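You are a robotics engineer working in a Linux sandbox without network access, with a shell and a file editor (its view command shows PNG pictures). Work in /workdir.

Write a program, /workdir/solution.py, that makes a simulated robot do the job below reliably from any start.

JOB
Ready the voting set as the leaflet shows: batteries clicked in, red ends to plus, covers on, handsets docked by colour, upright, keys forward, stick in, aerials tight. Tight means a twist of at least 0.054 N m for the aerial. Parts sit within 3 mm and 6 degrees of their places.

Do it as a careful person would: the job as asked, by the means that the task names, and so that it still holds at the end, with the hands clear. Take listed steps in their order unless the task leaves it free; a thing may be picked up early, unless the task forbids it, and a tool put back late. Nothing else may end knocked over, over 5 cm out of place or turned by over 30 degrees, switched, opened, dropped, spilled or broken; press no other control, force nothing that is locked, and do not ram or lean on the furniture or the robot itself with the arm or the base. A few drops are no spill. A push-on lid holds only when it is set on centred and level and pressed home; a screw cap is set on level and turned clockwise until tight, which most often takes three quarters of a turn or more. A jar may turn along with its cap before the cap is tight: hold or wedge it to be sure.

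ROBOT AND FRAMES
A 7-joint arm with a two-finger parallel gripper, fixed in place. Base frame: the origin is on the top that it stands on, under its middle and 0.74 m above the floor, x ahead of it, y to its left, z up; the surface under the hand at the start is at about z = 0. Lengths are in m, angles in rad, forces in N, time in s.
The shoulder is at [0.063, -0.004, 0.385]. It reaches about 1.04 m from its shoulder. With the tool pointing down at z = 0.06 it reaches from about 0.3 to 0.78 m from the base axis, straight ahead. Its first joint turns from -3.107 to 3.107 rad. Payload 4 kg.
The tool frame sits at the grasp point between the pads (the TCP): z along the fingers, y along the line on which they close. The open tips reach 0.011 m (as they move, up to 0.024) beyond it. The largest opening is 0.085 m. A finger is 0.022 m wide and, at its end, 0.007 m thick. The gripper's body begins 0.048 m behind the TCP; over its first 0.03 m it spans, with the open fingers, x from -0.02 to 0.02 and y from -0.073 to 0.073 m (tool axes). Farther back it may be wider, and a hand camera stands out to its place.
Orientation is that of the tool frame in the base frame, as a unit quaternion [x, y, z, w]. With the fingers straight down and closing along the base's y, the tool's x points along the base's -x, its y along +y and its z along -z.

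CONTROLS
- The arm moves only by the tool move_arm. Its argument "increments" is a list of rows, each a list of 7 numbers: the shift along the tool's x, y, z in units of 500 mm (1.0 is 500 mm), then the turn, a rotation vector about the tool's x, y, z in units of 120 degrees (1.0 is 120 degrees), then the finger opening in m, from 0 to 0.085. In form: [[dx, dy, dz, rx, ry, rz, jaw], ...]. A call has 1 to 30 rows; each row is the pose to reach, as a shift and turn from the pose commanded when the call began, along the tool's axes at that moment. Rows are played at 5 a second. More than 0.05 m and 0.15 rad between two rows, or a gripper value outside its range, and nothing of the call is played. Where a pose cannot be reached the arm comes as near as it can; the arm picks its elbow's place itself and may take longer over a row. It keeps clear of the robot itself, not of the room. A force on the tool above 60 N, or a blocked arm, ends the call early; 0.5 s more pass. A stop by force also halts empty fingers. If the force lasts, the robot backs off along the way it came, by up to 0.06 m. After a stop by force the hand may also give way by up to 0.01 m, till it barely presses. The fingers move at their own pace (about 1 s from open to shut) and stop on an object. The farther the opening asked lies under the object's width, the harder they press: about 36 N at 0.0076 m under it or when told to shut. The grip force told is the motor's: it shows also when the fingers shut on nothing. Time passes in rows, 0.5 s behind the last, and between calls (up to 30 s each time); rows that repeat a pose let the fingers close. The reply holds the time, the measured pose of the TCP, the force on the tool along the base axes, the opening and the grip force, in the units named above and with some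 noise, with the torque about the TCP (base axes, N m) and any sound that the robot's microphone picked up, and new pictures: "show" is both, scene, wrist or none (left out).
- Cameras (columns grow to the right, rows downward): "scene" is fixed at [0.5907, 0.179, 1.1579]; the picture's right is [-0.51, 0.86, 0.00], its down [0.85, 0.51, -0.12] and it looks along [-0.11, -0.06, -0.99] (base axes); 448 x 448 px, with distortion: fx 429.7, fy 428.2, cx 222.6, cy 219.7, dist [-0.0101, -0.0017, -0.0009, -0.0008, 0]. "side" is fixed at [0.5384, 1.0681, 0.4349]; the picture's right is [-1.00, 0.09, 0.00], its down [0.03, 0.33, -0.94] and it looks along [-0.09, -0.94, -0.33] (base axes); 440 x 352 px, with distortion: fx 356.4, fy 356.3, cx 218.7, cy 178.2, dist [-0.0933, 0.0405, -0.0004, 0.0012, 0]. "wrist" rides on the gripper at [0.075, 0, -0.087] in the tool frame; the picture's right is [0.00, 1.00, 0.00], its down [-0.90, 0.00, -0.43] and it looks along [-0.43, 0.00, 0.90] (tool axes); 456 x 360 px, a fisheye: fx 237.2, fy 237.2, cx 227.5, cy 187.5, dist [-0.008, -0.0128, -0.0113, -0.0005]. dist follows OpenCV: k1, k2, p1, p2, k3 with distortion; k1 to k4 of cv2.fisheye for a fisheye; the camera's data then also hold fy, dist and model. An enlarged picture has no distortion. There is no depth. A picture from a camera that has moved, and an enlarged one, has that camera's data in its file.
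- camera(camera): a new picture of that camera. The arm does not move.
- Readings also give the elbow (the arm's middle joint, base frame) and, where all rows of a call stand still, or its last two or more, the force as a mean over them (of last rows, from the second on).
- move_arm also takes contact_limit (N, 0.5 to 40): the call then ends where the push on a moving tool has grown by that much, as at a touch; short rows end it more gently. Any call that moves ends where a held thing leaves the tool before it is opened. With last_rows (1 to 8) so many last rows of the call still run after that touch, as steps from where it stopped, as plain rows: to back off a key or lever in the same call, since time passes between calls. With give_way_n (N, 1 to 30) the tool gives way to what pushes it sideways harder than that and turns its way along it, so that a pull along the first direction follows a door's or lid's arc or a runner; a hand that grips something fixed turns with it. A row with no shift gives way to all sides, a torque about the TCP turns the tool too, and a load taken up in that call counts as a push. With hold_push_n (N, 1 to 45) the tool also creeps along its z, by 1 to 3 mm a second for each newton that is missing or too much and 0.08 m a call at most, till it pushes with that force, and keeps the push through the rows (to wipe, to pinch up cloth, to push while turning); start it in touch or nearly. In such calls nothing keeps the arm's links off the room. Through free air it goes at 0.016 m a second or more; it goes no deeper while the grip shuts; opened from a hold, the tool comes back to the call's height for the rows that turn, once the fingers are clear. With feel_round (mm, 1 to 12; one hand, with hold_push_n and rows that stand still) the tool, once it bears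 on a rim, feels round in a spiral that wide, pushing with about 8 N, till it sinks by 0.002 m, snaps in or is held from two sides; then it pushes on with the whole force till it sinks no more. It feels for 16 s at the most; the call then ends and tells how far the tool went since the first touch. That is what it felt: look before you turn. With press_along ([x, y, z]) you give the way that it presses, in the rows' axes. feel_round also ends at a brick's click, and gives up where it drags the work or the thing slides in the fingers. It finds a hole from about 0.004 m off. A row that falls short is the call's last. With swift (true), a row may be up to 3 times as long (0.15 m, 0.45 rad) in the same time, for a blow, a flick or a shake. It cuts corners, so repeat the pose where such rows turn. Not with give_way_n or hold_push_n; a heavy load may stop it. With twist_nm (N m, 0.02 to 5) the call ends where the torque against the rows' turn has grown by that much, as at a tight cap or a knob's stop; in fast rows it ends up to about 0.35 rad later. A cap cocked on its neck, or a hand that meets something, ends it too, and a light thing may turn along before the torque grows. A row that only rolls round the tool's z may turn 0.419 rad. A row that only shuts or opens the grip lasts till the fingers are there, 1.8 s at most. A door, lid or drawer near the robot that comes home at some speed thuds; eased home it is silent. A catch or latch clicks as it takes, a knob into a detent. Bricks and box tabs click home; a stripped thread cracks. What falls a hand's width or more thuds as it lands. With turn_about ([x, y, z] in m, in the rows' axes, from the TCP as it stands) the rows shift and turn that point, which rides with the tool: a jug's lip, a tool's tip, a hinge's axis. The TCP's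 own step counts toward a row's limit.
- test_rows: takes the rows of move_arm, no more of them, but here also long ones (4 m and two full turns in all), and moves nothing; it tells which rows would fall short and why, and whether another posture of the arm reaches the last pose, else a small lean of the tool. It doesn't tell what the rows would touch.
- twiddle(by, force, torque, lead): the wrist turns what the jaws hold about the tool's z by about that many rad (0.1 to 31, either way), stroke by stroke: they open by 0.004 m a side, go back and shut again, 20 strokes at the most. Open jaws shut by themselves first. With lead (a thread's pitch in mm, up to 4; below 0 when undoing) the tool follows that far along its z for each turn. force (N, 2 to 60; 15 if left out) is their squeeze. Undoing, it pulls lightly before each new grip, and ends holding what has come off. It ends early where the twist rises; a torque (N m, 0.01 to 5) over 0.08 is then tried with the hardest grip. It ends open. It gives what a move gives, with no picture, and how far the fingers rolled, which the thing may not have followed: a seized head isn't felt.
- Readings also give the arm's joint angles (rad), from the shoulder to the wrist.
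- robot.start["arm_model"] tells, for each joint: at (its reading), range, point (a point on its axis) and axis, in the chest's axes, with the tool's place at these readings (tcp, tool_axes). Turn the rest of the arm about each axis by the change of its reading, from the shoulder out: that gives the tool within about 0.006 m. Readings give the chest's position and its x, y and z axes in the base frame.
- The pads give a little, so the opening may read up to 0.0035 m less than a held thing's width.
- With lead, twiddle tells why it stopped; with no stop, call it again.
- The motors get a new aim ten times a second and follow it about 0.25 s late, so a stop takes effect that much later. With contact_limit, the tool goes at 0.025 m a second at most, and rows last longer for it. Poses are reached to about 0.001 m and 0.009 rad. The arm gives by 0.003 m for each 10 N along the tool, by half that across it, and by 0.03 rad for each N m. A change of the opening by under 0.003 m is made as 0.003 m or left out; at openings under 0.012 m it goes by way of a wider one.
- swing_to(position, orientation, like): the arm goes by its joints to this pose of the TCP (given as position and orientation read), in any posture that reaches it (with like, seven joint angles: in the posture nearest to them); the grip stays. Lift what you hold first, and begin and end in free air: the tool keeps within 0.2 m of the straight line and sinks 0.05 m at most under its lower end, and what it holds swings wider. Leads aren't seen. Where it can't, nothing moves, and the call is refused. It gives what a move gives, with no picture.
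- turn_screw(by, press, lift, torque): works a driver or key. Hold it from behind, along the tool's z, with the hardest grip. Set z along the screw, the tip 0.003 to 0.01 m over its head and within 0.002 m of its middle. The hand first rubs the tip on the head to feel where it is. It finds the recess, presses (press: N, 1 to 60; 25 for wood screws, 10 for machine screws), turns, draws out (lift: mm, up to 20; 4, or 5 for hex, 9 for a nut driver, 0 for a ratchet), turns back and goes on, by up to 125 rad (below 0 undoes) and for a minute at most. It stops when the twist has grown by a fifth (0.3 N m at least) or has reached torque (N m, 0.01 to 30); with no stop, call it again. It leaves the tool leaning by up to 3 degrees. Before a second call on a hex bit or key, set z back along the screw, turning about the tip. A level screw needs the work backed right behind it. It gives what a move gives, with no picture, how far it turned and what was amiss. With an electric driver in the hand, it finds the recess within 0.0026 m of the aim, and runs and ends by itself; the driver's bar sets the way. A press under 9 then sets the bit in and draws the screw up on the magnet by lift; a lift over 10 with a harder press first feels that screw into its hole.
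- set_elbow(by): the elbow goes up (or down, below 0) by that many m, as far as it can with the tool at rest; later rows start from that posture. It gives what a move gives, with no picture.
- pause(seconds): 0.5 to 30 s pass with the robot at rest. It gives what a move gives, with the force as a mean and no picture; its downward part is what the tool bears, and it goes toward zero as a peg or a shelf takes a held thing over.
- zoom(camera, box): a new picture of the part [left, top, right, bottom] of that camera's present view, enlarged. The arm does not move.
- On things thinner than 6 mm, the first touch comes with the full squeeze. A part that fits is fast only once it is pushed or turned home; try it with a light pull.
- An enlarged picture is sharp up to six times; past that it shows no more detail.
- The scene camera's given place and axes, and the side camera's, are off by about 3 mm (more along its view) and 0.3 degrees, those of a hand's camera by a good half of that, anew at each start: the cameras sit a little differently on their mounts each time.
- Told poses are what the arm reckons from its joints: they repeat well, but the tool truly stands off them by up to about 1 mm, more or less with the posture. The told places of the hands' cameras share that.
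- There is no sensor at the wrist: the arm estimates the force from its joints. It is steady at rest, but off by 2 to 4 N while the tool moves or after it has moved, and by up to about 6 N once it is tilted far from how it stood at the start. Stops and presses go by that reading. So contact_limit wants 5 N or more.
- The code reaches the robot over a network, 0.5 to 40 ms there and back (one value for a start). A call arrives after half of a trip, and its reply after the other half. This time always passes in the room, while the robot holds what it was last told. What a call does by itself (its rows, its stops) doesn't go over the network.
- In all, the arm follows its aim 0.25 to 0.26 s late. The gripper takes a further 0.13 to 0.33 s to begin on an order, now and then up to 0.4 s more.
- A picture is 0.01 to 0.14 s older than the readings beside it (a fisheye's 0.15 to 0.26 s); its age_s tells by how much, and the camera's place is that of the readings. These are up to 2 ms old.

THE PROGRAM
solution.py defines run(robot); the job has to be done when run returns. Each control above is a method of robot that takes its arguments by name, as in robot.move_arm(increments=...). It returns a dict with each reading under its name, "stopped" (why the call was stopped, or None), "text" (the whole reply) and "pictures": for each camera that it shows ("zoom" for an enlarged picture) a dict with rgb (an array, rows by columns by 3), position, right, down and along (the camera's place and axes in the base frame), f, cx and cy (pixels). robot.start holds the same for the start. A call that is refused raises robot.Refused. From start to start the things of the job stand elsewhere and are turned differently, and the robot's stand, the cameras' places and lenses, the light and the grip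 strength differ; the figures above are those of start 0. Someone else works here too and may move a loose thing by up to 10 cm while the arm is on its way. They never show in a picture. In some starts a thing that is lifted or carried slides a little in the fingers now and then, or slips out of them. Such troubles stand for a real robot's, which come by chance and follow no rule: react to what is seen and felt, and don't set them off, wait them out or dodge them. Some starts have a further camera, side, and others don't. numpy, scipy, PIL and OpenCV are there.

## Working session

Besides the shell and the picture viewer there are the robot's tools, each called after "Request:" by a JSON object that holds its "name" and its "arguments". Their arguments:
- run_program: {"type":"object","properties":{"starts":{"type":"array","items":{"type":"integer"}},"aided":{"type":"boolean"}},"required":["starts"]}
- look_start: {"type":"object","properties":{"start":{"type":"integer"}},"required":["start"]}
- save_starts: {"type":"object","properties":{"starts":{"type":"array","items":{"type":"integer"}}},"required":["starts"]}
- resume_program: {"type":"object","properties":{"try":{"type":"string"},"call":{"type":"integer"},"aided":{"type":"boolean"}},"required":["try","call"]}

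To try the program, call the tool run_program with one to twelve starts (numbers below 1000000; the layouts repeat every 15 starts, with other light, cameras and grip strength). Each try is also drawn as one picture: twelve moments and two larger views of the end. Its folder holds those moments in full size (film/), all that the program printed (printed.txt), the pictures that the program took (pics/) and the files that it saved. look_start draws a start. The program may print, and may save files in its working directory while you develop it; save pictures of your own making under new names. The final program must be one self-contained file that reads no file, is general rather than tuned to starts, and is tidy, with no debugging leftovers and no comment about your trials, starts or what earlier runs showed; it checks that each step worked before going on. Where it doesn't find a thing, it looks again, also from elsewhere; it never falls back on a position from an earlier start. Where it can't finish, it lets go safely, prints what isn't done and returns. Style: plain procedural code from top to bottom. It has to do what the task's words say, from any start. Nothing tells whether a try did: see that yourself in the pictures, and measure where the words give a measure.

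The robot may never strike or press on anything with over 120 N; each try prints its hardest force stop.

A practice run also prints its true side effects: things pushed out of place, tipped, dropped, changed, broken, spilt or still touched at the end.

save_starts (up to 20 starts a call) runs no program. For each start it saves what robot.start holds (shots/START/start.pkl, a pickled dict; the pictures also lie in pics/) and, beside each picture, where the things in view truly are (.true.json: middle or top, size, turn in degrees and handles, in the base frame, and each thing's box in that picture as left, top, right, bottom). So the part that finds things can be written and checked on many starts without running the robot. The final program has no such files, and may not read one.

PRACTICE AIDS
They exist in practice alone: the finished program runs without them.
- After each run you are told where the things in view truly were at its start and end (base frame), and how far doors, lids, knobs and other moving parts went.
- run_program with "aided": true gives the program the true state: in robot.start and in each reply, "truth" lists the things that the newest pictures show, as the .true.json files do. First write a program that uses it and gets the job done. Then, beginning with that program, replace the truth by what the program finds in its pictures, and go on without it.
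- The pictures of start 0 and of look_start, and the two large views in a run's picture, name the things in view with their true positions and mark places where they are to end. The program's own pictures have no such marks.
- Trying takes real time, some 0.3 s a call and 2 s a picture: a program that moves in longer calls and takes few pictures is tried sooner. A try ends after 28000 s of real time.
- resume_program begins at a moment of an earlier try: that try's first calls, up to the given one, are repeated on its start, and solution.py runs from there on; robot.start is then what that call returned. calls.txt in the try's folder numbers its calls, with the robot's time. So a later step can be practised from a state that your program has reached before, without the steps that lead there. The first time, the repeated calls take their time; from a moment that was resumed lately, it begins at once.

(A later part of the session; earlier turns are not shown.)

```bash
cd /workdir/dev; cat p6b_fallen.py
```

```text
# ---------------------------------------------------------------- finding what has fallen

def relief(skip):
    """A map of the heights of the things that have been found, a millimetre to the pixel."""
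    heights = np.zeros((1600, 1400), np.float32)
    for name, thing in world.items():
        if thing["pose"] is None or name == "leaflet" or name in skip:
            continue
        parts = sorted(body_of(name), key=lambda part: part[0][:, 2].max())
        if thing["pose"][2, 2] > 0.9:
            parts += placed(HOLLOWS.get(model_of(name), []), thing["pose"])
        layer = np.zeros_like(heights)
        for points, r in parts:
            rim = np.vstack([points[:, :2] + r * d for d in grid((-1, 1), (-1, 1), (0,))[:, :2] * 0.7])
            cv2.fillConvexPoly(layer, cv2.convexHull(np.round(rim / MM + (300, 800)).astype(np.int32)),
                               float(points[:, 2].max() + r))
        heights = np.maximum(heights, cv2.erode(layer, disc(2)) if name == "dock" else layer)
    return heights


def under(heights, points):
    """The heights of a relief under these points."""
    columns = np.clip(points[..., 0] / MM + 300.5, 0, 1399).astype(int)
    return heights[np.clip(points[..., 1] / MM + 800.5, 0, 1599).astype(int), columns]


def skin(name, dice, count=1200):
    """Points strewn over a thing's surface, their normals, and for each colour how much each point should show it."""
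    kind, colour = world[name]["kind"], world[name]["colour"]
    triangles, normals = [], []
    for points, r in SHAPES[kind] + [PLUG] * (kind == "stick"):
        hull = ConvexHull(points + r * np.sign(points - points.mean(0)) * 0.7)
        triangles.append(hull.points[hull.simplices])
        normals.append(hull.equations[:, :3])
    triangles, normals = np.vstack(triangles), np.vstack(normals)
    areas = np.linalg.norm(np.cross(*(triangles[:, 1:] - triangles[:, :1]).transpose(1, 0, 2)), axis=1)
    k = dice.choice(len(areas), count, p=areas / areas.sum())
    points = np.einsum("ni,nij->nj", dice.dirichlet((1, 1, 1), count), triangles[k])
    x, y, z = points.T / MM
    paint = {colour: np.ones(count)}
    if kind == "battery":
        paint = {"yellow": 1.0 * (x < 13), "red": 1.0 * (x >= 13)}
    elif kind == "stick":
        paint[colour][z < -12] = 0
    elif kind == "handset":
        inlay = (z < -10.5) & (np.abs(x - 12.5) < 42) & (np.abs(y) < 20)
        if model_of(name) == "open handset":
            inlay |= (z > 10.5) & (np.abs(x - 3) < 27) & (np.abs(y) < 17)
            points[(z > 2) & (np.abs(x - 3) < 33), 2] = 0.002
        paint = {colour: np.where(inlay, -0.35, 1), "table": -0.45 * inlay}
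    return points, normals[k], paint


def look_alikes(pic, colour):
    """A map of where known things may show this colour."""
    known = np.zeros(pic["seen"].shape, np.uint8)
    for name, thing in world.items():
        if thing["pose"] is None:
            continue
        alike = thing["colour"] in (colour, "print", {"red": "yellow", "orange": "tan"}.get(colour))
        rounding = 0.012 * (name == "leaflet")
        mask = draw(pic, [(points, r + rounding) for points, r in body_of(name) if alike], 2)
        if thing["kind"] == "handset" and apply(inverse(thing["pose"]), pic["pose"][:3, 3])[2] < 0:
            mask |= draw(pic, placed([KEYS], thing["pose"]), 2)
        elif model_of(name) == "open handset" and colour in COLOURS:
            mask &= 1 - draw(pic, placed(CELLS, thing["pose"]))
        elif name == "dock":
            mask &= 1 - draw(pic, placed(DOCK_TOP, thing["pose"]))
            mask |= draw(pic, placed(DOCK_MARKS + DOCK_SLOTS, thing["pose"]), 2)
        known |= mask
    return known.astype(np.float32)


def evidence(pic, colour):
    """A map: 1 where a picture shows a colour that no known thing accounts for, -1 where it does not show it."""
    shown = 2 * presence(pic, colour) - 1
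    if colour == "blue":
        shown = np.maximum(shown, 1.5 * within(likeness(pic, colour), 0.28, 9, 0.08) * (pic["hsv"][..., 2] > 80) - 1)
    if colour == "dark" and world["dock"]["pose"] is not None:
        value = pic["hsv"][..., 2]
        top = draw(pic, placed(DOCK_TOP, world["dock"]["pose"])) * presence(pic, colour) * pic["seen"] > 0.9
        if top.any():
            shown[top] = 2 * within(value[top] / np.median(value[top]), -9, 0.72, 0.2) - 1
    return np.minimum(shown, 1 - look_alikes(pic, colour)) * pic["seen"]


def suit(views, heights, model, R, xy):
    """Lets a thing, turned by R, sink onto the relief at xy.

    Returns its height, how much of it the views bear out, and how much of it they should show.
    """
    points, normals, paint = model
    P = points @ R.transpose(0, 2, 1) + np.pad(xy, ((0, 0), (0, 1)))[:, None]
    z = (under(heights, P) - P[..., 2]).max(1)
    P[..., 2] += z[:, None]
    support, area = 0, 0
    for pic, maps in views:
        toward = pic["pose"][:3, 3] - P
        depth = np.linalg.norm(toward, axis=2)
        toward /= depth[..., None]
        facing = np.sum(normals @ R.transpose(0, 2, 1) * toward, 2)
        weight = np.maximum(facing, 0) * (np.median(depth[:, 0]) / depth) ** 2
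        for step in (0.005, 0.015, 0.04, 0.08):
            on_ray = P + step * toward
            weight *= under(heights, on_ray) < on_ray[..., 2] + 0.003
        uv = project(pic, P)
        support += sum(np.mean(sample(maps[colour], uv) * weight * share, 1) for colour, share in paint.items())
        area += np.mean(weight, 1)
    return z, 4 * support / len(views), 4 * area / len(views)


def open_ground(spots):
    """Which of the spots lie on the table, and neither in the robot's foot nor under the leaflet."""
    free = (np.linalg.norm(spots[:, :2], axis=1) > 0.13) & (inland(spots) > -0.06)
    if world["leaflet"]["pose"] is not None:
        x, y, _ = apply(inverse(world["leaflet"]["pose"]), spots).T
        free &= y < np.where(np.abs(x) < 0.22, 0.02, 0.18)
    return free


def fallen_pose(pics, name, spots):
    """The pose, near one of the spots and resting on whatever is there, that suits the pictures; None if none does."""
    forget(name)
    last = world[name]["last"]
    higher = [other for other, thing in world.items() if thing["pose"] is not None and (thing["odd"] or thing["unsure"])
              and thing["pose"][2, 3] > last[2, 3] + 0.006]
    pics = [dict(pic) for pic in pics]
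    for pic, other in itertools.product(pics, higher):
        hide(pic, body_of(other), 1)
    half, dice, heights = HALF[world[name]["kind"]], np.random.default_rng(0), relief(higher)
    points, normals, paint = skin(name, dice)
    sharp = [{colour: evidence(pic, colour) for colour in paint} for pic in pics]
    spots = spots[open_ground(spots)]
    spots = spots + np.outer(under(heights, spots) + 0.008, Z)
    cloud = spots[:, None] + grid((-1, 0, 1), (-1, 0, 1), (0,)) * 0.4 * np.median(half)
    hint = sum(np.maximum(sample(maps[world[name]["colour"]], project(pic, cloud)), 0).mean(1)
               for pic, maps in zip(pics, sharp)) ** 3
    if np.sum(hint) < 0.01:
        return None
    xy = spots[dice.choice(len(spots), 4000, p=hint / hint.sum()), :2]
    R = (Rotation.from_rotvec(np.outer(dice.uniform(0, 2 * np.pi, 4000), Z)).as_matrix()
         @ np.array(FACES)[dice.integers(6, size=4000), :3, :3])
    flips = np.array([turn(axis, np.pi)[:3, :3] for axis in (X, Y, Z)])
    brood = 1
    for spread, kept in zip(np.geomspace(0.008, 0.0004, 28), np.geomspace(200, 6, 28).astype(int)):
        count = min(len(points), 60 + 100000 // len(R))
        views = [(pic, {colour: cv2.GaussianBlur(m, (0, 0), min(8, 0.3 + 0.3 * spread * pic["f"] / pic["pose"][2, 3]))
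                        for colour, m in maps.items()}) for pic, maps in zip(pics, sharp)]
        model = points[:count], normals[:count], {colour: share[:count] for colour, share in paint.items()}
        z, support, area = suit(views, heights, model, R, xy)
        aloft = z - half[np.abs(R[:, 2]).argmax(1)] - under(heights, xy)
        score = support - 4 * np.maximum(aloft, 0) - 0.3 * np.linalg.norm(xy - last[:2, 3], axis=1)
        score += 0.005 * np.sum(R * last[:3, :3], (1, 2)) + open_ground(np.pad(xy, ((0, 0), (0, 1))))
        best = score.reshape(-1, brood).argmax(1) + np.arange(0, len(R), brood)
        best = best[np.argsort(-score[best])[:kept]]
        T, sure = pose(R[best[0]], (*xy[best[0]], z[best[0]])), support[best[0]] > 0.06 + 0.3 * area[best[0]]
        brood = 10
        R, xy = np.repeat(R[best], brood, 0), np.repeat(xy[best], brood, 0)
        R[1::brood] = [levelled(pose(option))[:3, :3] for option in R[1::brood]]
        R[2::brood] = R[2::brood] @ flips[dice.integers(3, size=kept)]
        strays = dice.normal(0, spread, (len(R), 5)) * (np.arange(len(R)) % brood > 2)[:, None]
        strays[:, 2:4] *= dice.integers(2, size=(len(R), 1))
        R, xy = Rotation.from_rotvec(strays[:, 2:] / half.max()).as_matrix() @ R, xy + 0.7 * strays[:, :2]
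    return T if sure else None


def find_fallen(pic, name):
    """Where a view from above shows a thing lying anyhow, searching outward from its last place; None if nowhere."""
    thing, pic = world[name], dict(pic)
    hide(pic, [part for blank in thing["blanks"] for part in placed(shape_of(name), blank)], 4)
    spots = spots_on(pic, pic["table"] * pic["seen"], 0.005)
    for radius in (0.3, np.inf):
        T = fallen_pose([pic], name, spots[np.linalg.norm(spots[:, :2] - thing["last"][:2, 3], axis=1) < radius])
        if T is not None:
            thing["unsure"] = True
            return T
    thing["blanks"].clear()
    return None


def examine(name):
    """Measures a thing that may lie anyhow, and what it lies on, in pictures from two sides."""
    thing = world[name]
    before, half = thing["pose"], HALF[thing["kind"]]
    centre = before[:3, 3]
    options = grid(range(0, 360, 45), (0, -20, 25, 50), (0, 0.07))
    views = np.array([hand_down(centre, a * DEG, pitch * DEG) @ shift(z=-0.06 - half.max() - back)
                      for a, pitch, back in options])
    sights = (views @ CAMERA_MOUNT)[:, :3, 3] - centre
    q, cost = passable([[view, view] for view in views], hand_balls(0.085) + [0, 0, 0, 0.012], obstacles())
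    cost += np.abs(options) @ (0, 0.01, 6)
    cost += 2 * (distance(centre + sights[:, None] * np.linspace(0.08, 0.8, 20)[:, None], 0, obstacles([name])) < 0)
    sights /= np.linalg.norm(sights, axis=1, keepdims=True)
    cost -= 2 * np.abs(sights @ before[:3, 2]) * (thing["kind"] == "handset")
    pics = []
    while len(pics) < 2 and cost.min() < np.inf:
        k = np.argmin(cost + 0.1 * np.abs(q - bot["joints"]).max(1))
        if clear_way(bot["joints"], q[k]) is None:
            cost[k] = np.inf
            continue
        travel(views[k], q[k])
        set_jaw(0.085)
        pics.append(close_up(centre + grid((-1, 1), (-1, 1), (-0.3, 0.3)) * (half.max() + 0.03)))
        cost += 12 * np.maximum(sights @ sights[k] - 0.75, 0)
    for other, near in world.items():
        if near["pose"] is not None and not (near["on"] or near["odd"] or near["unsure"] or other == "leaflet"):
            if distance(centre[None, None], half.max(), [(near["pose"], HALF[near["kind"]])])[0] < 0.01:
                for pic in pics:
                    T = best_fit(shade(pic, other), other, (0.003, 0.003, 0, 0, 0, 0.03))
                    put(other, near["pose"] if T is None else T)
    T = fallen_pose(pics, name, spots_round(before, 0, 0.035, 0.005))
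    if T is None:
        thing["blanks"].append(before)
    else:
        T = unrolled(thing["kind"], sharpened(pics, name, T))
        if thing["kind"] == "handset":
            T = min(T, T @ turn(Z, np.pi), key=lambda option: gap(option, thing["trusted"])[1])
            thing["top known"] &= T[2, 0] > 0.9 and thing["trusted"][2, 0] > 0.4
        rest_height = np.abs(levelled(T)[2, :3]) @ half
        thing.update(unsure=False, odd=gap(T, levelled(T))[1] > 0.14 or T[2, 3] > rest_height + 0.0035)
        put(name, T if thing["odd"] else pose(levelled(T)[:3, :3], (*T[:2, 3], rest_height)))
        for seat in POCKETS.get(thing["kind"], ()) if world["holder"]["pose"] is not None else ():
            home = world["holder"]["pose"] @ seat
            if np.linalg.norm((T - home)[:2, 3]) < 0.005 and abs(T[2, 2]) > 0.97:
                put(name, flat(*T[:2, 3], home[2, 3], yaw_of(T)), "holder")
                thing["odd"] = False


def sharpened(pics, name, T):
    """A rough pose fitted to the edges in the pictures, and turned over as a cover's hollow or a stick's plug says."""
    thing = world[name]
    pics = [dict(pic, seen=pic["seen"] * (1 - look_alikes(pic, thing["colour"]))) for pic in pics]
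    fitted, share = fit([layer for pic in pics for layer in layers_of(pic, name)], T, [0.003] * 3 + [0.1] * 3,
                        reaches=(14, 10, 7, 5, 4, 3, 2))
    T = fitted if share > 0.55 else T
    if thing["kind"] == "cover":
        eyes = np.array([unit(apply(inverse(T), pic["pose"][:3, 3])) for pic in pics])
        k = np.argmax(np.abs(eyes[:, 2]))
        side = np.sign(eyes[k, 2])
        rim, middle = (level_of(pics[k], likeness(pics[k], "bright"), apply(T, rectangle(x, y, side * 0.0055)))[0]
                       for x, y in ((0.028, 0.02), (0.01, 0.008)))
        if (rim - middle < -0.1) == (side > 0):
            T = T @ turn(X, np.pi)
    if thing["kind"] == "aerial" and T[2, 2] < -0.75:
        T = T @ turn(X, np.pi)
    if thing["kind"] == "stick" and abs(T[2, 2]) < 0.75:
        T = max(T, T @ shift(z=0.0113) @ turn(X, np.pi), key=lambda option: sum(plug_mark(pic, option) for pic in pics))
    return T


def plug_mark(pic, T):
    """How much the place of a lying stick's plug differs in colour from what lies on either side of it."""
    across = unit(np.cross(T[:3, 2], pic["pose"][:3, 3] - T[:3, 3]))
    line = apply(T, grid((0,), (0,), np.linspace(-0.021, -0.016, 5)))
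    left, middle, right = (sample(np.log(pic["image"] + 5), project(pic, line + side * across)).mean(0)
                           for side in (-0.011, 0, 0.011))
    return min(np.linalg.norm(middle - left), np.linalg.norm(middle - right))


def unrolled(kind, T):
    """The pose with a lying battery or aerial rolled so that its y axis is level."""
    k = np.argmax(HALF[kind])
    if kind not in ("battery", "aerial") or abs(T[2, k]) > 0.75:
        return T
    axis, across = T[:3, k], unit(np.cross(Z, T[:3, k]))
    axes = [axis, across, np.cross(axis, across)] if k == 0 else [np.cross(across, axis), across, axis]
    return pose(np.array(axes).T, T[:3, 3])
```

```bash
cd /workdir/dev; cat p7_handling.py
```

```text
# ---------------------------------------------------------------- handling

def is_at(goal):
    length, angle = gap(bot["tool"], goal)
    return length < 0.025 and angle < 0.3


def take(name, planner):
    """Picks a thing up as the planner says, after a look from just above it; returns the plan, if there is one."""
    for looks in range(5):
        plan = planner()
        if plan is None:
            return None
        if looks and is_at(plan["hover"]):
            break
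        set_jaw(min(bot["jaw"], plan["opening"]))
        travel(plan["hover"], plan["q"])
        set_jaw(plan["opening"])
        before = world[name]["pose"]
        look_around()
        if not world[name]["odd"]:
            locate(name)
        if looks and np.all(np.less(gap(before, world[name]["pose"]), (0.003, 0.05))):
            plan["tool"] = world[name]["pose"] @ inverse(plan["held"])
            plan["hover"] = plan["tool"] @ shift(z=-0.055)
            break
    else:
        trouble(f"the {name} does not stay where it was seen")
    set_jaw(plan["opening"])
    glide(plan["hover"])
    bot["misses"].append(plan["tool"])
    if not approach(plan["tool"] @ shift(z=0 if world[name]["odd"] else -0.002)):
        lost(name, "could not be reached: the hand met something")
    if bot["stopped"]:
        nudge(0.001 * Z)
    else:
        settle(plan["tool"], 0.015 * Z)
    held = inverse(bot["tool"]) @ world[name]["pose"]
    set_jaw(plan["width"] - 0.009)
    play([LEVEL])
    if abs(bot["width"] - plan["width"]) > 0.0035:
        set_jaw(plan["opening"])
        glide(plan["hover"])
        lost(name, "was not between the fingers")
    bot["misses"].pop()
    held[1, 3] = 0
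    bot.update({"holds": name, "held": held, "held width": bot["width"]})
    world[name].update(odd=False, home=False)
    start = bot["tool"]
    for v in plan["way"]:
        glide(moved(start, v), stride=0.015)
    return plan


def present_grasp():
    return dict(held=bot["held"], width=bot["held width"], q=bot["joints"], cost=0)


def line_up(goals, target=None):
    """Carries what is held over the handiest of its goals, measures it and the target there; returns that goal."""
    name = bot["holds"]
    skip = family(name) + (family(target) if target in names("handset") else [])
    for looks in range(5):
        plan = best_pair([present_grasp()], goals(), obstacles(skip))
        if plan is None:
            trouble(f"the {name} cannot be brought to its place in this grip")
        hover = moved(plan["goal"] @ inverse(bot["held"]), RISE * Z)
        if looks and is_at(hover):
            return plan["goal"]
        travel(hover, plan["goal_q"])
        world[name]["unsure"] = not regard()
        look_around()
        if target:
            locate(target, plan["goal"][:3, 3])
    trouble(f"the place for the {name} does not stay where it was seen")


def press(level, force, step=0.001):
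    """Pushes the tool down to a height, a force or a click, yielding sideways; returns the height reached."""
    start, base, snaps, sent = bot["tool"], bot["force"], bot["snaps"], np.zeros(3)
    for _ in range(40):
        load = bot["force"] - base
        if bot["tool"][2, 3] < level + 0.0005 or load[2] >= force:
            break
        clicked = bot["snaps"] > snaps
        down = min(step, max(0.001, bot["tool"][2, 3] - level))
        v = np.r_[np.round(load[:2] / 4) * MM, -down]
        sent += v
        if nudge(v) or clicked:
            break
    reached = bot["tool"][2, 3]
    strained = bot["tool"][:3, 3] - start[:3, 3] - sent
    if strained[2] > 0.003:
        nudge(0.8 * strained, stride=0.01)
    return reached


def foot():
    """The middle of the held thing's underside, in the tool frame."""
    name = bot["holds"]
    return apply(inverse(bot["tool"]), (*world[name]["pose"][:2, 3], extent(name)[0]))


def lower_to(goal, above):
    """Brings the held thing exactly over a pose; returns the tool's height for that pose."""
    tool = goal @ inverse(bot["held"])
    if bot["tool"][2, 3] > tool[2, 3] + above + 0.01:
        glide(moved(tool, (bot["tool"][2, 3] - tool[2, 3]) * Z))
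        if not approach(moved(tool, (above + 0.002) * Z)):
            trouble(f"the {bot['holds']} met something on its way down")
    settle(moved(tool, above * Z), foot())
    return tool[2, 3]


def feel_in(goal, depth, width=0.0, force=3.5):
    """Lowers the held thing into an opening, feeling round that wide if it lands on the rim; tells whether it is in."""
    level = lower_to(goal, depth + 0.002)
    if press(level, force) > level + 0.45 * depth and width:
        play([LEVEL] * 5, hold_push_n=4, feel_round=width, press_along=(-bot["tool"][2, :3]).tolist())
        press(level, force - 2)
    if bot["tool"][2, 3] < level + 0.45 * depth:
        return True
    nudge(0.03 * Z, stride=0.01)
    return False


def enter(goals, depth, force=3.5):
    """Sets the held thing into its opening in the dock, measuring afresh while it does not go in; returns its pose."""
    for wider in (0, 1.5, 3):
        goal = line_up(goals, "dock")
        lower_to(goal, 0.02)
        locate("dock", goal[:3, 3])
        goal = min(goals(), key=lambda option: gap(option[0], goal)[1])[0]
        if feel_in(goal, depth, 3 + wider, force):
            return goal
    trouble(f"the {bot['holds']} does not go in")


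def tuck_in(goal, ahead):
    """Lowers the held thing into a recess front end first, slides it against the end wall and levels it.

    The light handset is pushed along a little by that; returns how far.
    """
    length, _, thickness = HALF[world[bot["holds"]]["kind"]]
    edge = goal[:3, 3] + length * ahead - thickness * Z
    tilted = shift(*edge) @ turn(np.cross(Z, ahead), 7 * DEG) @ shift(*-edge) @ goal
    if not feel_in(moved(tilted, -0.0025 * ahead), 0.0035):
        trouble(f"the {bot['holds']} does not go in")
    glide(moved(tilted, 0.002 * ahead) @ inverse(bot["held"]), stride=0.001)
    glide(moved(goal, 0.0045 * ahead) @ inverse(bot["held"]), stride=0.001)
    return shift(*(world[bot["holds"]]["pose"] - goal)[:2, 3] - 0.0007 * ahead[:2])


def let_go(play_room=0.008):
    name, bot["holds"] = bot["holds"], None
    set_jaw(bot["width"] + 2 * play_room)
    return name


def set_down(goal):
    """Sets what is held down on the table and lifts the hand clear."""
    name = bot["holds"]

    def if_free():
        free = room(goal, thing_balls(world[name]["kind"]), obstacles(family(name)))[0]
        return [(goal, 0)] if free > 0.008 else []

    line_up(if_free)
    tool = goal @ inverse(bot["held"])
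    glide(moved(tool, (bot["tool"][2, 3] - tool[2, 3]) * Z))
    if not glide(moved(tool, 0.005 * Z), stride=0.005, contact_limit=8):
        settle(moved(tool, 0.003 * Z), foot())
        press(tool[2, 3] - 0.016, 3)
    astray = abs(bot["tool"][2, 3] - tool[2, 3]) > 0.004
    let_go()
    put(name, pose(goal[:3, :3], (*world[name]["pose"][:2, 3], goal[2, 3])))
    back_off()
    if astray:
        bot["bumps"].append((goal, HALF[world[name]["kind"]]))
    if astray or world[name]["unsure"]:
        lost(name, "did not come to rest as planned")


def drag_out(name):
    """Draws a thing that cannot be gripped into the open, with the closed finger tips pressed on it."""
    plan = plan_drag(name, obstacles(family(name)))
    if plan:
        (hover, near, *_), q, v = plan
        world[name]["drawn from"].append(world[name]["pose"][:3, 3])
        set_jaw(0)
        travel(hover, q)
        if approach(near):
            press(near[2, 3] - 0.02, 6, 0.002)
            nudge(v, stride=0.005, contact_limit=20)
            nudge(-RISE * near[:3, 2], stride=0.015)


def move_aside(name, rests=None, depth=2, next_grip=None):
    """Takes a thing to a free and handy place: in several steps if it has to be tipped, after moving what blocks it."""
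    T, kind = world[name]["pose"], world[name]["kind"]
    rests = rests or [attitude(T)]

    def fitting():
        return [grasp for grasp in grasps(name) if can_rest(kind, grasp["held"], rests)]

    def planner(without=()):
        return plan_aside(name, open_grasps(name, fitting(), obstacles(family(name) + list(without))), rests, next_grip)

    plan = take(name, planner)
    if plan:
        set_down(plan["goal"])
        return
    grips = [grasp["held"] for grasp in fitting() if can_rest(kind, grasp["held"], [attitude(T)])]
    if depth and grips and not any(np.allclose(how[2], attitude(T)[2]) for how in rests):
        move_aside(name, next_grip=grips[0])
        move_aside(name, rests, depth=0)
        return
    halfway = [how for how in RESTS[kind] if abs(how[2] @ rests[0][2]) + abs(how[2] @ attitude(T)[2]) < 0.5]
    if depth > 1 and halfway and not grips:
        move_aside(name, halfway, depth=1)
        move_aside(name, rests, depth=1)
        return
    loose = [other for other, thing in world.items() if thing["kind"] in RESTS and other != name
             and thing["pose"] is not None and gap(thing["pose"], T)[0] < 0.16
             and (not thing["home"] or thing["kind"] == "handset" and world[name]["balked"] > 2)]
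    loose.sort(key=lambda other: gap(world[other]["pose"], T)[0])
    groups = [[other] for other in loose] + [loose[:k] for k in range(2, len(loose) + 1)] if depth else []
    for group in groups:
        if planner([member for other in group for member in family(other)]):
            for other in group:
                move_aside(other, depth=0)
            move_aside(name, rests, 0, next_grip)
            return
    world[name]["balked"] += 1
    for group in [[]] + groups if world[name]["balked"] > 1 else ():
        if plan_drag(name, obstacles([member for other in group + [name] for member in family(other)])):
            for other in group:
                move_aside(other, depth=0)
            drag_out(name)
            break
    if world[name]["balked"] % 3 == 0:
        world[name]["blanks"].append(T)
    lost(name, "lies where the hand cannot get at it")


def take_for(name, suits, goals, handset):
    """Picks a thing up in a grip that suits one of its goals; tells whether there is such a grip."""
    def planner():
        options = open_grasps(name, [grasp for grasp in grasps(name) if suits(grasp)], obstacles(family(name)))
        return best_pair(options, goals(), obstacles(family(name) + family(handset)))

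    return take(name, planner) is not None


def fetch(name, how, suits, goals, handset=None):
    """Picks a thing up for one of its goals; sets it down handily first, and then its handset, if no grip suits."""
    if not take_for(name, suits, goals, handset):
        move_aside(name, [how])
        if not take_for(name, suits, goals, handset):
            if handset:
                move_aside(handset, [LEVEL])
            trouble(f"the {name} cannot be brought to its place")


def press_home(point, travel_left):
    """Presses on a point with the closed finger tips, until a click or as hard as a fit can need."""
    tool = hand_down(point + tip_reach(0) * Z, yaw_of(bot["tool"]))
    glide(moved(bot["tool"], max(0, tool[2, 3] + 0.012 - bot["tool"][2, 3]) * Z))
    set_jaw(0)
    glide(moved(tool, 0.008 * Z))
    settle(moved(tool, 0.003 * Z), tip_reach(0) * Z)
    press(tool[2, 3] - travel_left - 0.004, 47, 0.003)
    nudge((tool[2, 3] + 0.045 - bot["tool"][2, 3]) * Z)


def back_off():
    """Draws the hand up, or back along the fingers, whichever way is clearer."""
    balls, boxes = load_balls(), obstacles(family(bot["holds"]))
    if min(room(bot["tool"], balls, boxes)[0], height(bot["tool"], balls)[0]) < 0.02:
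        ways = [0.06 * Z, -0.06 * bot["tool"][:3, 2]]
        free = [room([moved(bot["tool"], v * k) for k in (0.3, 0.6, 1)], balls, boxes) for v in ways]
        nudge(ways[np.argmax(np.sum(free, 1))], stride=0.012)


def free_hand():
    """Sets down whatever the hand still holds."""
    back_off()
    if bot["holds"]:
        name = bot["holds"]
        plan = plan_aside(name, [present_grasp()], RESTS[world[name]["kind"]])
        if plan is None:
            trouble(f"there is no place to set the {name} down")
        set_down(plan["goal"])
```

```bash
cd /workdir/dev; cat p8_job.py
```

```text
# ---------------------------------------------------------------- the job

def straight(grasp):
    return grasp["pitch"] == 0 and grasp["offset"] == 0


def need(*wanted):
    for name in wanted:
        if world[name]["pose"] is None:
            trouble(f"the {name} has not been found")


def cells(handset, sides=(-1, 1)):
    """The poses of a handset's empty cells; the red end points to the plus mark, at the top."""
    filled = [world[name]["seat"][1, 3] for name in family(handset) if world[name]["kind"] == "battery"]
    return [(world[handset]["pose"] @ shift(0.003, side * 0.009, 0), 0) for side in sides
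            if not any(side * y > 0 for y in filled)]


def over(handset):
    """The handiest pose of the hand above a handset's bay, its posture and its cost."""
    paths = [[world[handset]["pose"] @ hand_down((0.003, 0, z), a) for z in (0.085, 0.025)] for a in (0, np.pi)]
    q, cost = passable(paths, hand_balls(0.066), obstacles(family(handset)))
    k = np.argmin(cost + 0.05 * np.abs(q - bot["joints"]).max(1))
    return paths[k][0], q[k], cost[k]


def look_into(handset):
    hover, q, cost = over(handset)
    if cost == np.inf:
        trouble(f"the hand cannot get over the {handset}")
    set_jaw(min(bot["jaw"], 0.066))
    travel(hover, q)
    look_around()
    locate(handset)


def lay_ready(handset):
    """Sees that a handset lies on its keys where batteries and cover can be set in from above."""
    need(handset)
    if world[handset]["pose"][2, 2] < 0.9 or over(handset)[2] > 0.8:
        move_aside(handset, [LEVEL])
    if not world[handset]["top known"]:
        look_into(handset)


def click_battery(name, handset, cell):
    """Presses home a battery that lies loose in a cell."""
    snaps = bot["snaps"]
    put(name, moved(cell, 0.004 * Z))
    press_home(cell[:3, 3] + 0.0114 * Z, 0.004)
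    if bot["snaps"] == snaps:
        world[name]["balked"] += 1
        lost(name, "did not click in")
    put(name, cell, handset)
    world[name].update(home=True, odd=False)


def fit_battery(handset, count):
    """Clicks a battery into a handset, unless it holds that many already."""
    if len(set(family(handset)) & set(names("battery"))) >= count:
        return
    lay_ready(handset)
    loose = [name for name in names("battery") if not world[name]["home"] and world[name]["pose"] is not None]
    if not loose:
        trouble("no further battery has been found")
    loose.sort(key=lambda name: gap(world[name]["pose"], world[handset]["pose"])[0])

    def goals():
        return [(moved(cell, 0.008 * Z), cost) for cell, cost in cells(handset)]

    def suits(grasp):
        return straight(grasp) and grasp["width"] < 0.02

    if not any(take_for(name, suits, goals, handset) for name in loose):
        name = next((name for name in loose if open_grasps(name, grasps(name), obstacles([name]))), loose[0])
        fetch(name, LEVEL, suits, goals, handset)
    goal = line_up(goals, handset)
    if not world[handset]["top known"]:
        trouble(f"the plus marks in the {handset} do not show")
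    pushed = tuck_in(goal, -goal[:3, 0])
    press(bot["tool"][2, 3] - 0.003, 2)
    put(handset, pushed @ world[handset]["pose"])
    click_battery(let_go(0.0016), handset, moved(pushed @ goal, -0.008 * Z))


def fit_cover(colour):
    """Sets a cover on the handset of its colour and presses it home."""
    name, handset = f"{colour} cover", f"{colour} handset"
    if world[name]["home"]:
        return
    lay_ready(handset)
    need(name)

    def goals():
        return [(world[handset]["pose"] @ flat(0.003, 0, 0.0135, a), 0) for a in (0, np.pi)]

    def suits(grasp):
        return straight(grasp) and grasp["width"] < 0.06

    fetch(name, LEVEL, suits, goals, handset)
    goal = line_up(goals, handset)
    snaps = bot["snaps"]
    pushed = tuck_in(goal, goal[:3, 0] * np.sign(goal[:3, 0] @ bot["tool"][:3, 0]))
    press(bot["tool"][2, 3] - 0.007, 4)
    put(handset, pushed @ world[handset]["pose"])
    let_go()
    press_home(apply(pushed, goal[:3, 3]), 0.002)
    if bot["snaps"] == snaps:
        lost(name, "did not click on")
    put(name, moved(pushed @ goal, -0.0072 * Z), handset)
    world[name]["home"] = True


def draw_dock_near():
    """Slides the dock a little, by the wall of its middle slot, if a stud is too far for the upright hand."""
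    def reach(dock):
        return np.linalg.norm(apply(dock, STUDS)[:, :2] - bot["points"][1, :2], axis=1).max()

    need("dock", *names("handset"))
    if reach(world["dock"]["pose"]) < 0.716 or len(family("dock")) > 1:
        return
    steps = np.arange(-36, 37, 4) * MM
    moves = grid(steps, steps, np.arange(-12, 13, 4) * DEG)
    moves = sorted(moves, key=lambda move: np.linalg.norm(move * (1, 1, 0.12)))
    moves = [flat(x, y, 0, a) for x, y, a in moves if np.hypot(x, y) < 0.037]
    grips = [hand_down((0, -0.0442, 0.008 + tip_reach(0.0316)), a) for a in (0, np.pi)]
    dock = world["dock"]["pose"]
    moves = [move for move in moves if reach(dock @ move) < 0.71]
    boxes = obstacles(["dock"])
    move = next((move for move in moves if room(dock @ move, thing_balls("dock"), boxes)[0] > 0.006), None)
    if move is None:
        move_aside(min(names("handset"), key=lambda name: gap(world[name]["pose"], dock)[0]), [UPRIGHT])
        trouble("there was no room to draw the dock nearer")
    paths = [[dock @ shift(z=0.07) @ grip, dock @ grip, dock @ move @ grip] for grip in grips]
    q, cost = passable(paths, hand_balls(0.044), boxes)
    if cost.min() == np.inf:
        trouble("the hand cannot get at the dock")
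    grip = grips[cost.argmin()]
    set_jaw(0.044)
    travel(paths[cost.argmin()][0], q[cost.argmin()])
    look_around()
    locate("dock", dock[:3, 3])
    dock = world["dock"]["pose"]
    glide(dock @ shift(z=0.05) @ grip)
    if not approach(dock @ grip):
        trouble("the hand met something at the dock")
    set_jaw(0.028)
    glide(dock @ move @ grip, stride=0.003, contact_limit=20)
    put("dock", levelled(pose(bot["tool"][:3, :3], (*bot["tool"][:2, 3], (dock @ grip)[2, 3])) @ inverse(grip)))
    set_jaw(0.044)
    nudge(0.07 * Z, stride=0.015)
    locate("dock", dock[:3, 3])


def slot(colour):
    """The pose of a docked handset: upright, with its keys toward the stripe."""
    return world["dock"]["pose"] @ flat(bot["slots"][colour], -0.0161, 0.0605, -90 * DEG) @ UPRIGHT


def dock_handset(colour):
    """Stands a handset in the slot of its colour."""
    name = f"{colour} handset"
    if world[name]["home"]:
        return
    need(name, "dock")
    if not world[name]["top known"]:
        lay_ready(name)

    def goals():
        return [(moved(slot(colour), 0.018 * Z), 0)]

    def suits(grasp):
        return straight(grasp) and grasp["width"] > 0.04

    fetch(name, UPRIGHT, suits, goals)
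    if not world[name]["top known"]:
        trouble(f"the top of the {name} cannot be told from its foot")
    enter(goals, 0.006)
    level = (slot(colour) @ inverse(bot["held"]))[2, 3]
    if press(level - 0.004, 10, 0.002) > level + 0.009:
        nudge(0.03 * Z, stride=0.005)
        trouble(f"the {name} sticks in its slot")
    let_go(0.005)
    put(name, slot(colour), "dock")
    world[name]["home"] = True
    nudge(0.055 * Z, stride=0.015)


def plug_stick():
    """Pushes the receiver stick into its port till it clicks."""
    name = "stick"
    if world[name]["home"]:
        return
    need(name, "dock")

    def goals():
        return [(world["dock"]["pose"] @ flat(0.04, 0.04, 0.0415, a), 0) for a in (0, np.pi)]

    def suits(grasp):
        return 0.015 < grasp["width"] < 0.02

    fetch(name, LEVEL, suits, goals)
    snaps = bot["snaps"]
    goal = enter(goals, 0.0035, 11)
    press(bot["tool"][2, 3] - 0.008, 20, 0.002)
    let_go(0.005)
    put(name, goal, "dock")
    if bot["snaps"] == snaps:
        press_home(goal[:3, 3] + 0.0225 * Z, 0.005)
    else:
        nudge(0.05 * Z, stride=0.015)
    if bot["snaps"] == snaps:
        lost(name, "did not click in")
    put(name, moved(goal, -0.0058 * Z), "dock")
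    world[name]["home"] = True


def twiddle(by, torque):
    """Turns the aerial between the fingers; returns how far they rolled and why they stopped."""
    reply = note(bot["robot"].twiddle(by=by, force=25, torque=torque, lead=float(np.sign(by))))
    bot["jaw"] = bot["width"]
    return abs(float(reply["text"].split("fingers rolled:")[1].split()[0])), reply["stopped"] or ""


def screw_aerial(stud):
    """Screws an aerial onto a stud until the twist rises twice running."""
    if any(world[name]["home"] and world[name]["seat"][:2, 3] @ stud[:2] > 0 for name in names("aerial")):
        return
    need("dock")
    loose = [name for name in names("aerial") if not world[name]["home"] and world[name]["pose"] is not None]
    if not loose:
        trouble("no further aerial has been found")
    name = min(loose, key=lambda name: np.linalg.norm(world[name]["pose"][:2, 3]))

    def goals():
        return [(world["dock"]["pose"] @ flat(*stud + 0.0515 * Z, a * DEG), 0) for a in range(0, 360, 45)]

    fetch(name, LEVEL, straight, goals)
    regard()
    goal = enter(goals, 0.003)
    level = (goal @ inverse(bot["held"]))[2, 3]
    if press(level - 0.006, 3) < level - 0.0045:
        nudge(0.03 * Z, stride=0.01)
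        trouble(f"the {name} misses its stud")
    bot["holds"] = None
    turned, stops, why = 0.0, 0, ""
    while stops < 2 and turned < 40 and "nothing" not in why:
        rolled, why = twiddle(15, 0.1 if stops else 0.08)
        turned += rolled + 0.2
        stops = 0 if "twist" not in why else 1 + stops * (rolled < 0.5)
    if stops < 2 or turned < 15:
        if "nothing" not in why:
            twiddle(-min(turned + 3, 31), 0.3)
        set_jaw(0.002)
        bot["holds"] = name
        nudge(0.03 * Z, stride=0.005, contact_limit=10)
        trouble(f"the {name} does not screw on")
    set_jaw(0.024)
    put(name, moved(goal, -0.0045 * Z), "dock")
    world[name]["home"] = True
    nudge(0.055 * Z, stride=0.015)


def put_right():
    """Clicks in or leaves what has fallen into its place, and sets down on the table what else lies awry."""
    for name in sorted((name for name in world if world[name]["odd"] and world[name]["pose"] is not None),
                       key=lambda name: -extent(name)[1]):
        thing = world[name]
        for handset in names("handset") if thing["kind"] == "battery" and thing["balked"] < 2 else ():
            for k, (cell, _) in enumerate(cells(handset) if world[handset]["pose"] is not None else ()):
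                off = inverse(cell) @ thing["pose"]
                if np.linalg.norm(off[:3, 3] - 0.004 * Z) < 0.005 and off[0, 0] > 0.98 and thing["odd"]:
                    look_into(handset)
                    click_battery(name, handset, cells(handset)[k][0])
        if model_of(name) == "handset" and thing["top known"] and world["dock"]["pose"] is not None:
            if np.all(np.less(gap(thing["pose"], slot(thing["colour"])), (0.004, 0.15))):
                put(name, slot(thing["colour"]), "dock")
                thing.update(home=True, odd=False)
        if thing["odd"]:
            move_aside(name)


def get_ready():
    if not bot["calibrated"]:
        need("dock", "leaflet")
        calibrate()
        align_scene()
        bot["calibrated"] = True


def work():
    """Goes through the steps; after trouble it frees the hand, looks again and takes up what is not done."""
    steps = [("finding the things", get_ready)]
    steps += [(f"batteries in the {colour} handset", fit_battery, f"{colour} handset", count)
              for colour in COLOURS for count in (1, 2)]
    steps += [(f"the {colour} cover", fit_cover, colour) for colour in COLOURS]
    steps += [("bringing the dock within reach", draw_dock_near)]
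    steps += [(f"docking the {colour} handset", dock_handset, colour) for colour in COLOURS]
    steps += [("the stick", plug_stick), ("the left aerial", screw_aerial, STUDS[0]),
              ("the right aerial", screw_aerial, STUDS[1])]
    left, setbacks = steps, []
    while left and setbacks.count(len(left)) < 12:
        try:
            free_hand()
            survey()
            put_right()
            for k, (_, step, *arguments) in enumerate(steps):
                left = steps[k:] if len(steps) - k < len(left) else left
                step(*arguments)
            left = []
        except Exception as why:
            print(f"{left[0][0]}: {why}")
            setbacks.append(len(left))
    return [step[0] for step in left]


def finish():
    """Leaves the hand empty and clear of the things."""
    try:
        free_hand()
        park(bot["table"])
    except Exception as why:
        print(f"clearing the hand: {why}")
        if bot["holds"]:
            nudge(-bot["tool"][2, 3] * Z, stride=0.005, contact_limit=6)
            let_go()
            back_off()


def run(robot):
    world.clear()
    bot.clear()
    bot.update({"robot": robot, "holds": None, "snaps": 0, "misses": [], "bumps": [], "jaw": 0.085,
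                "gain": np.ones(3), "mount error": LEVEL, "scene error": np.zeros(3), "calibrated": False})
    note(robot.start)
    read_arm_model(robot.start)
    add("leaflet", "leaflet", "print")
    add("dock", "dock", "dark")
    for kind, colour in itertools.product(("handset", "cover"), COLOURS):
        add(f"{colour} {kind}", kind, colour)
    for number in range(1, 7):
        add(f"battery {number}", "battery", "yellow")
    for name in ("rack", "holder", "stick", "aerial 1", "aerial 2"):
        add(name, name.split()[0], PAINT[name.split()[0]])
    first = from_above([scene_picture(robot.start["pictures"]["scene"])])
    bot["table"] = spots_on(first, cv2.erode(first["table"], disc(50)), 0.02)
    nudge(max(0.45 - bot["tool"][2, 3], 0) * Z)
    left = work()
    finish()
    print("Not done: " + "; ".join(dict.fromkeys(left)) if left else "The voting set is ready.")
```

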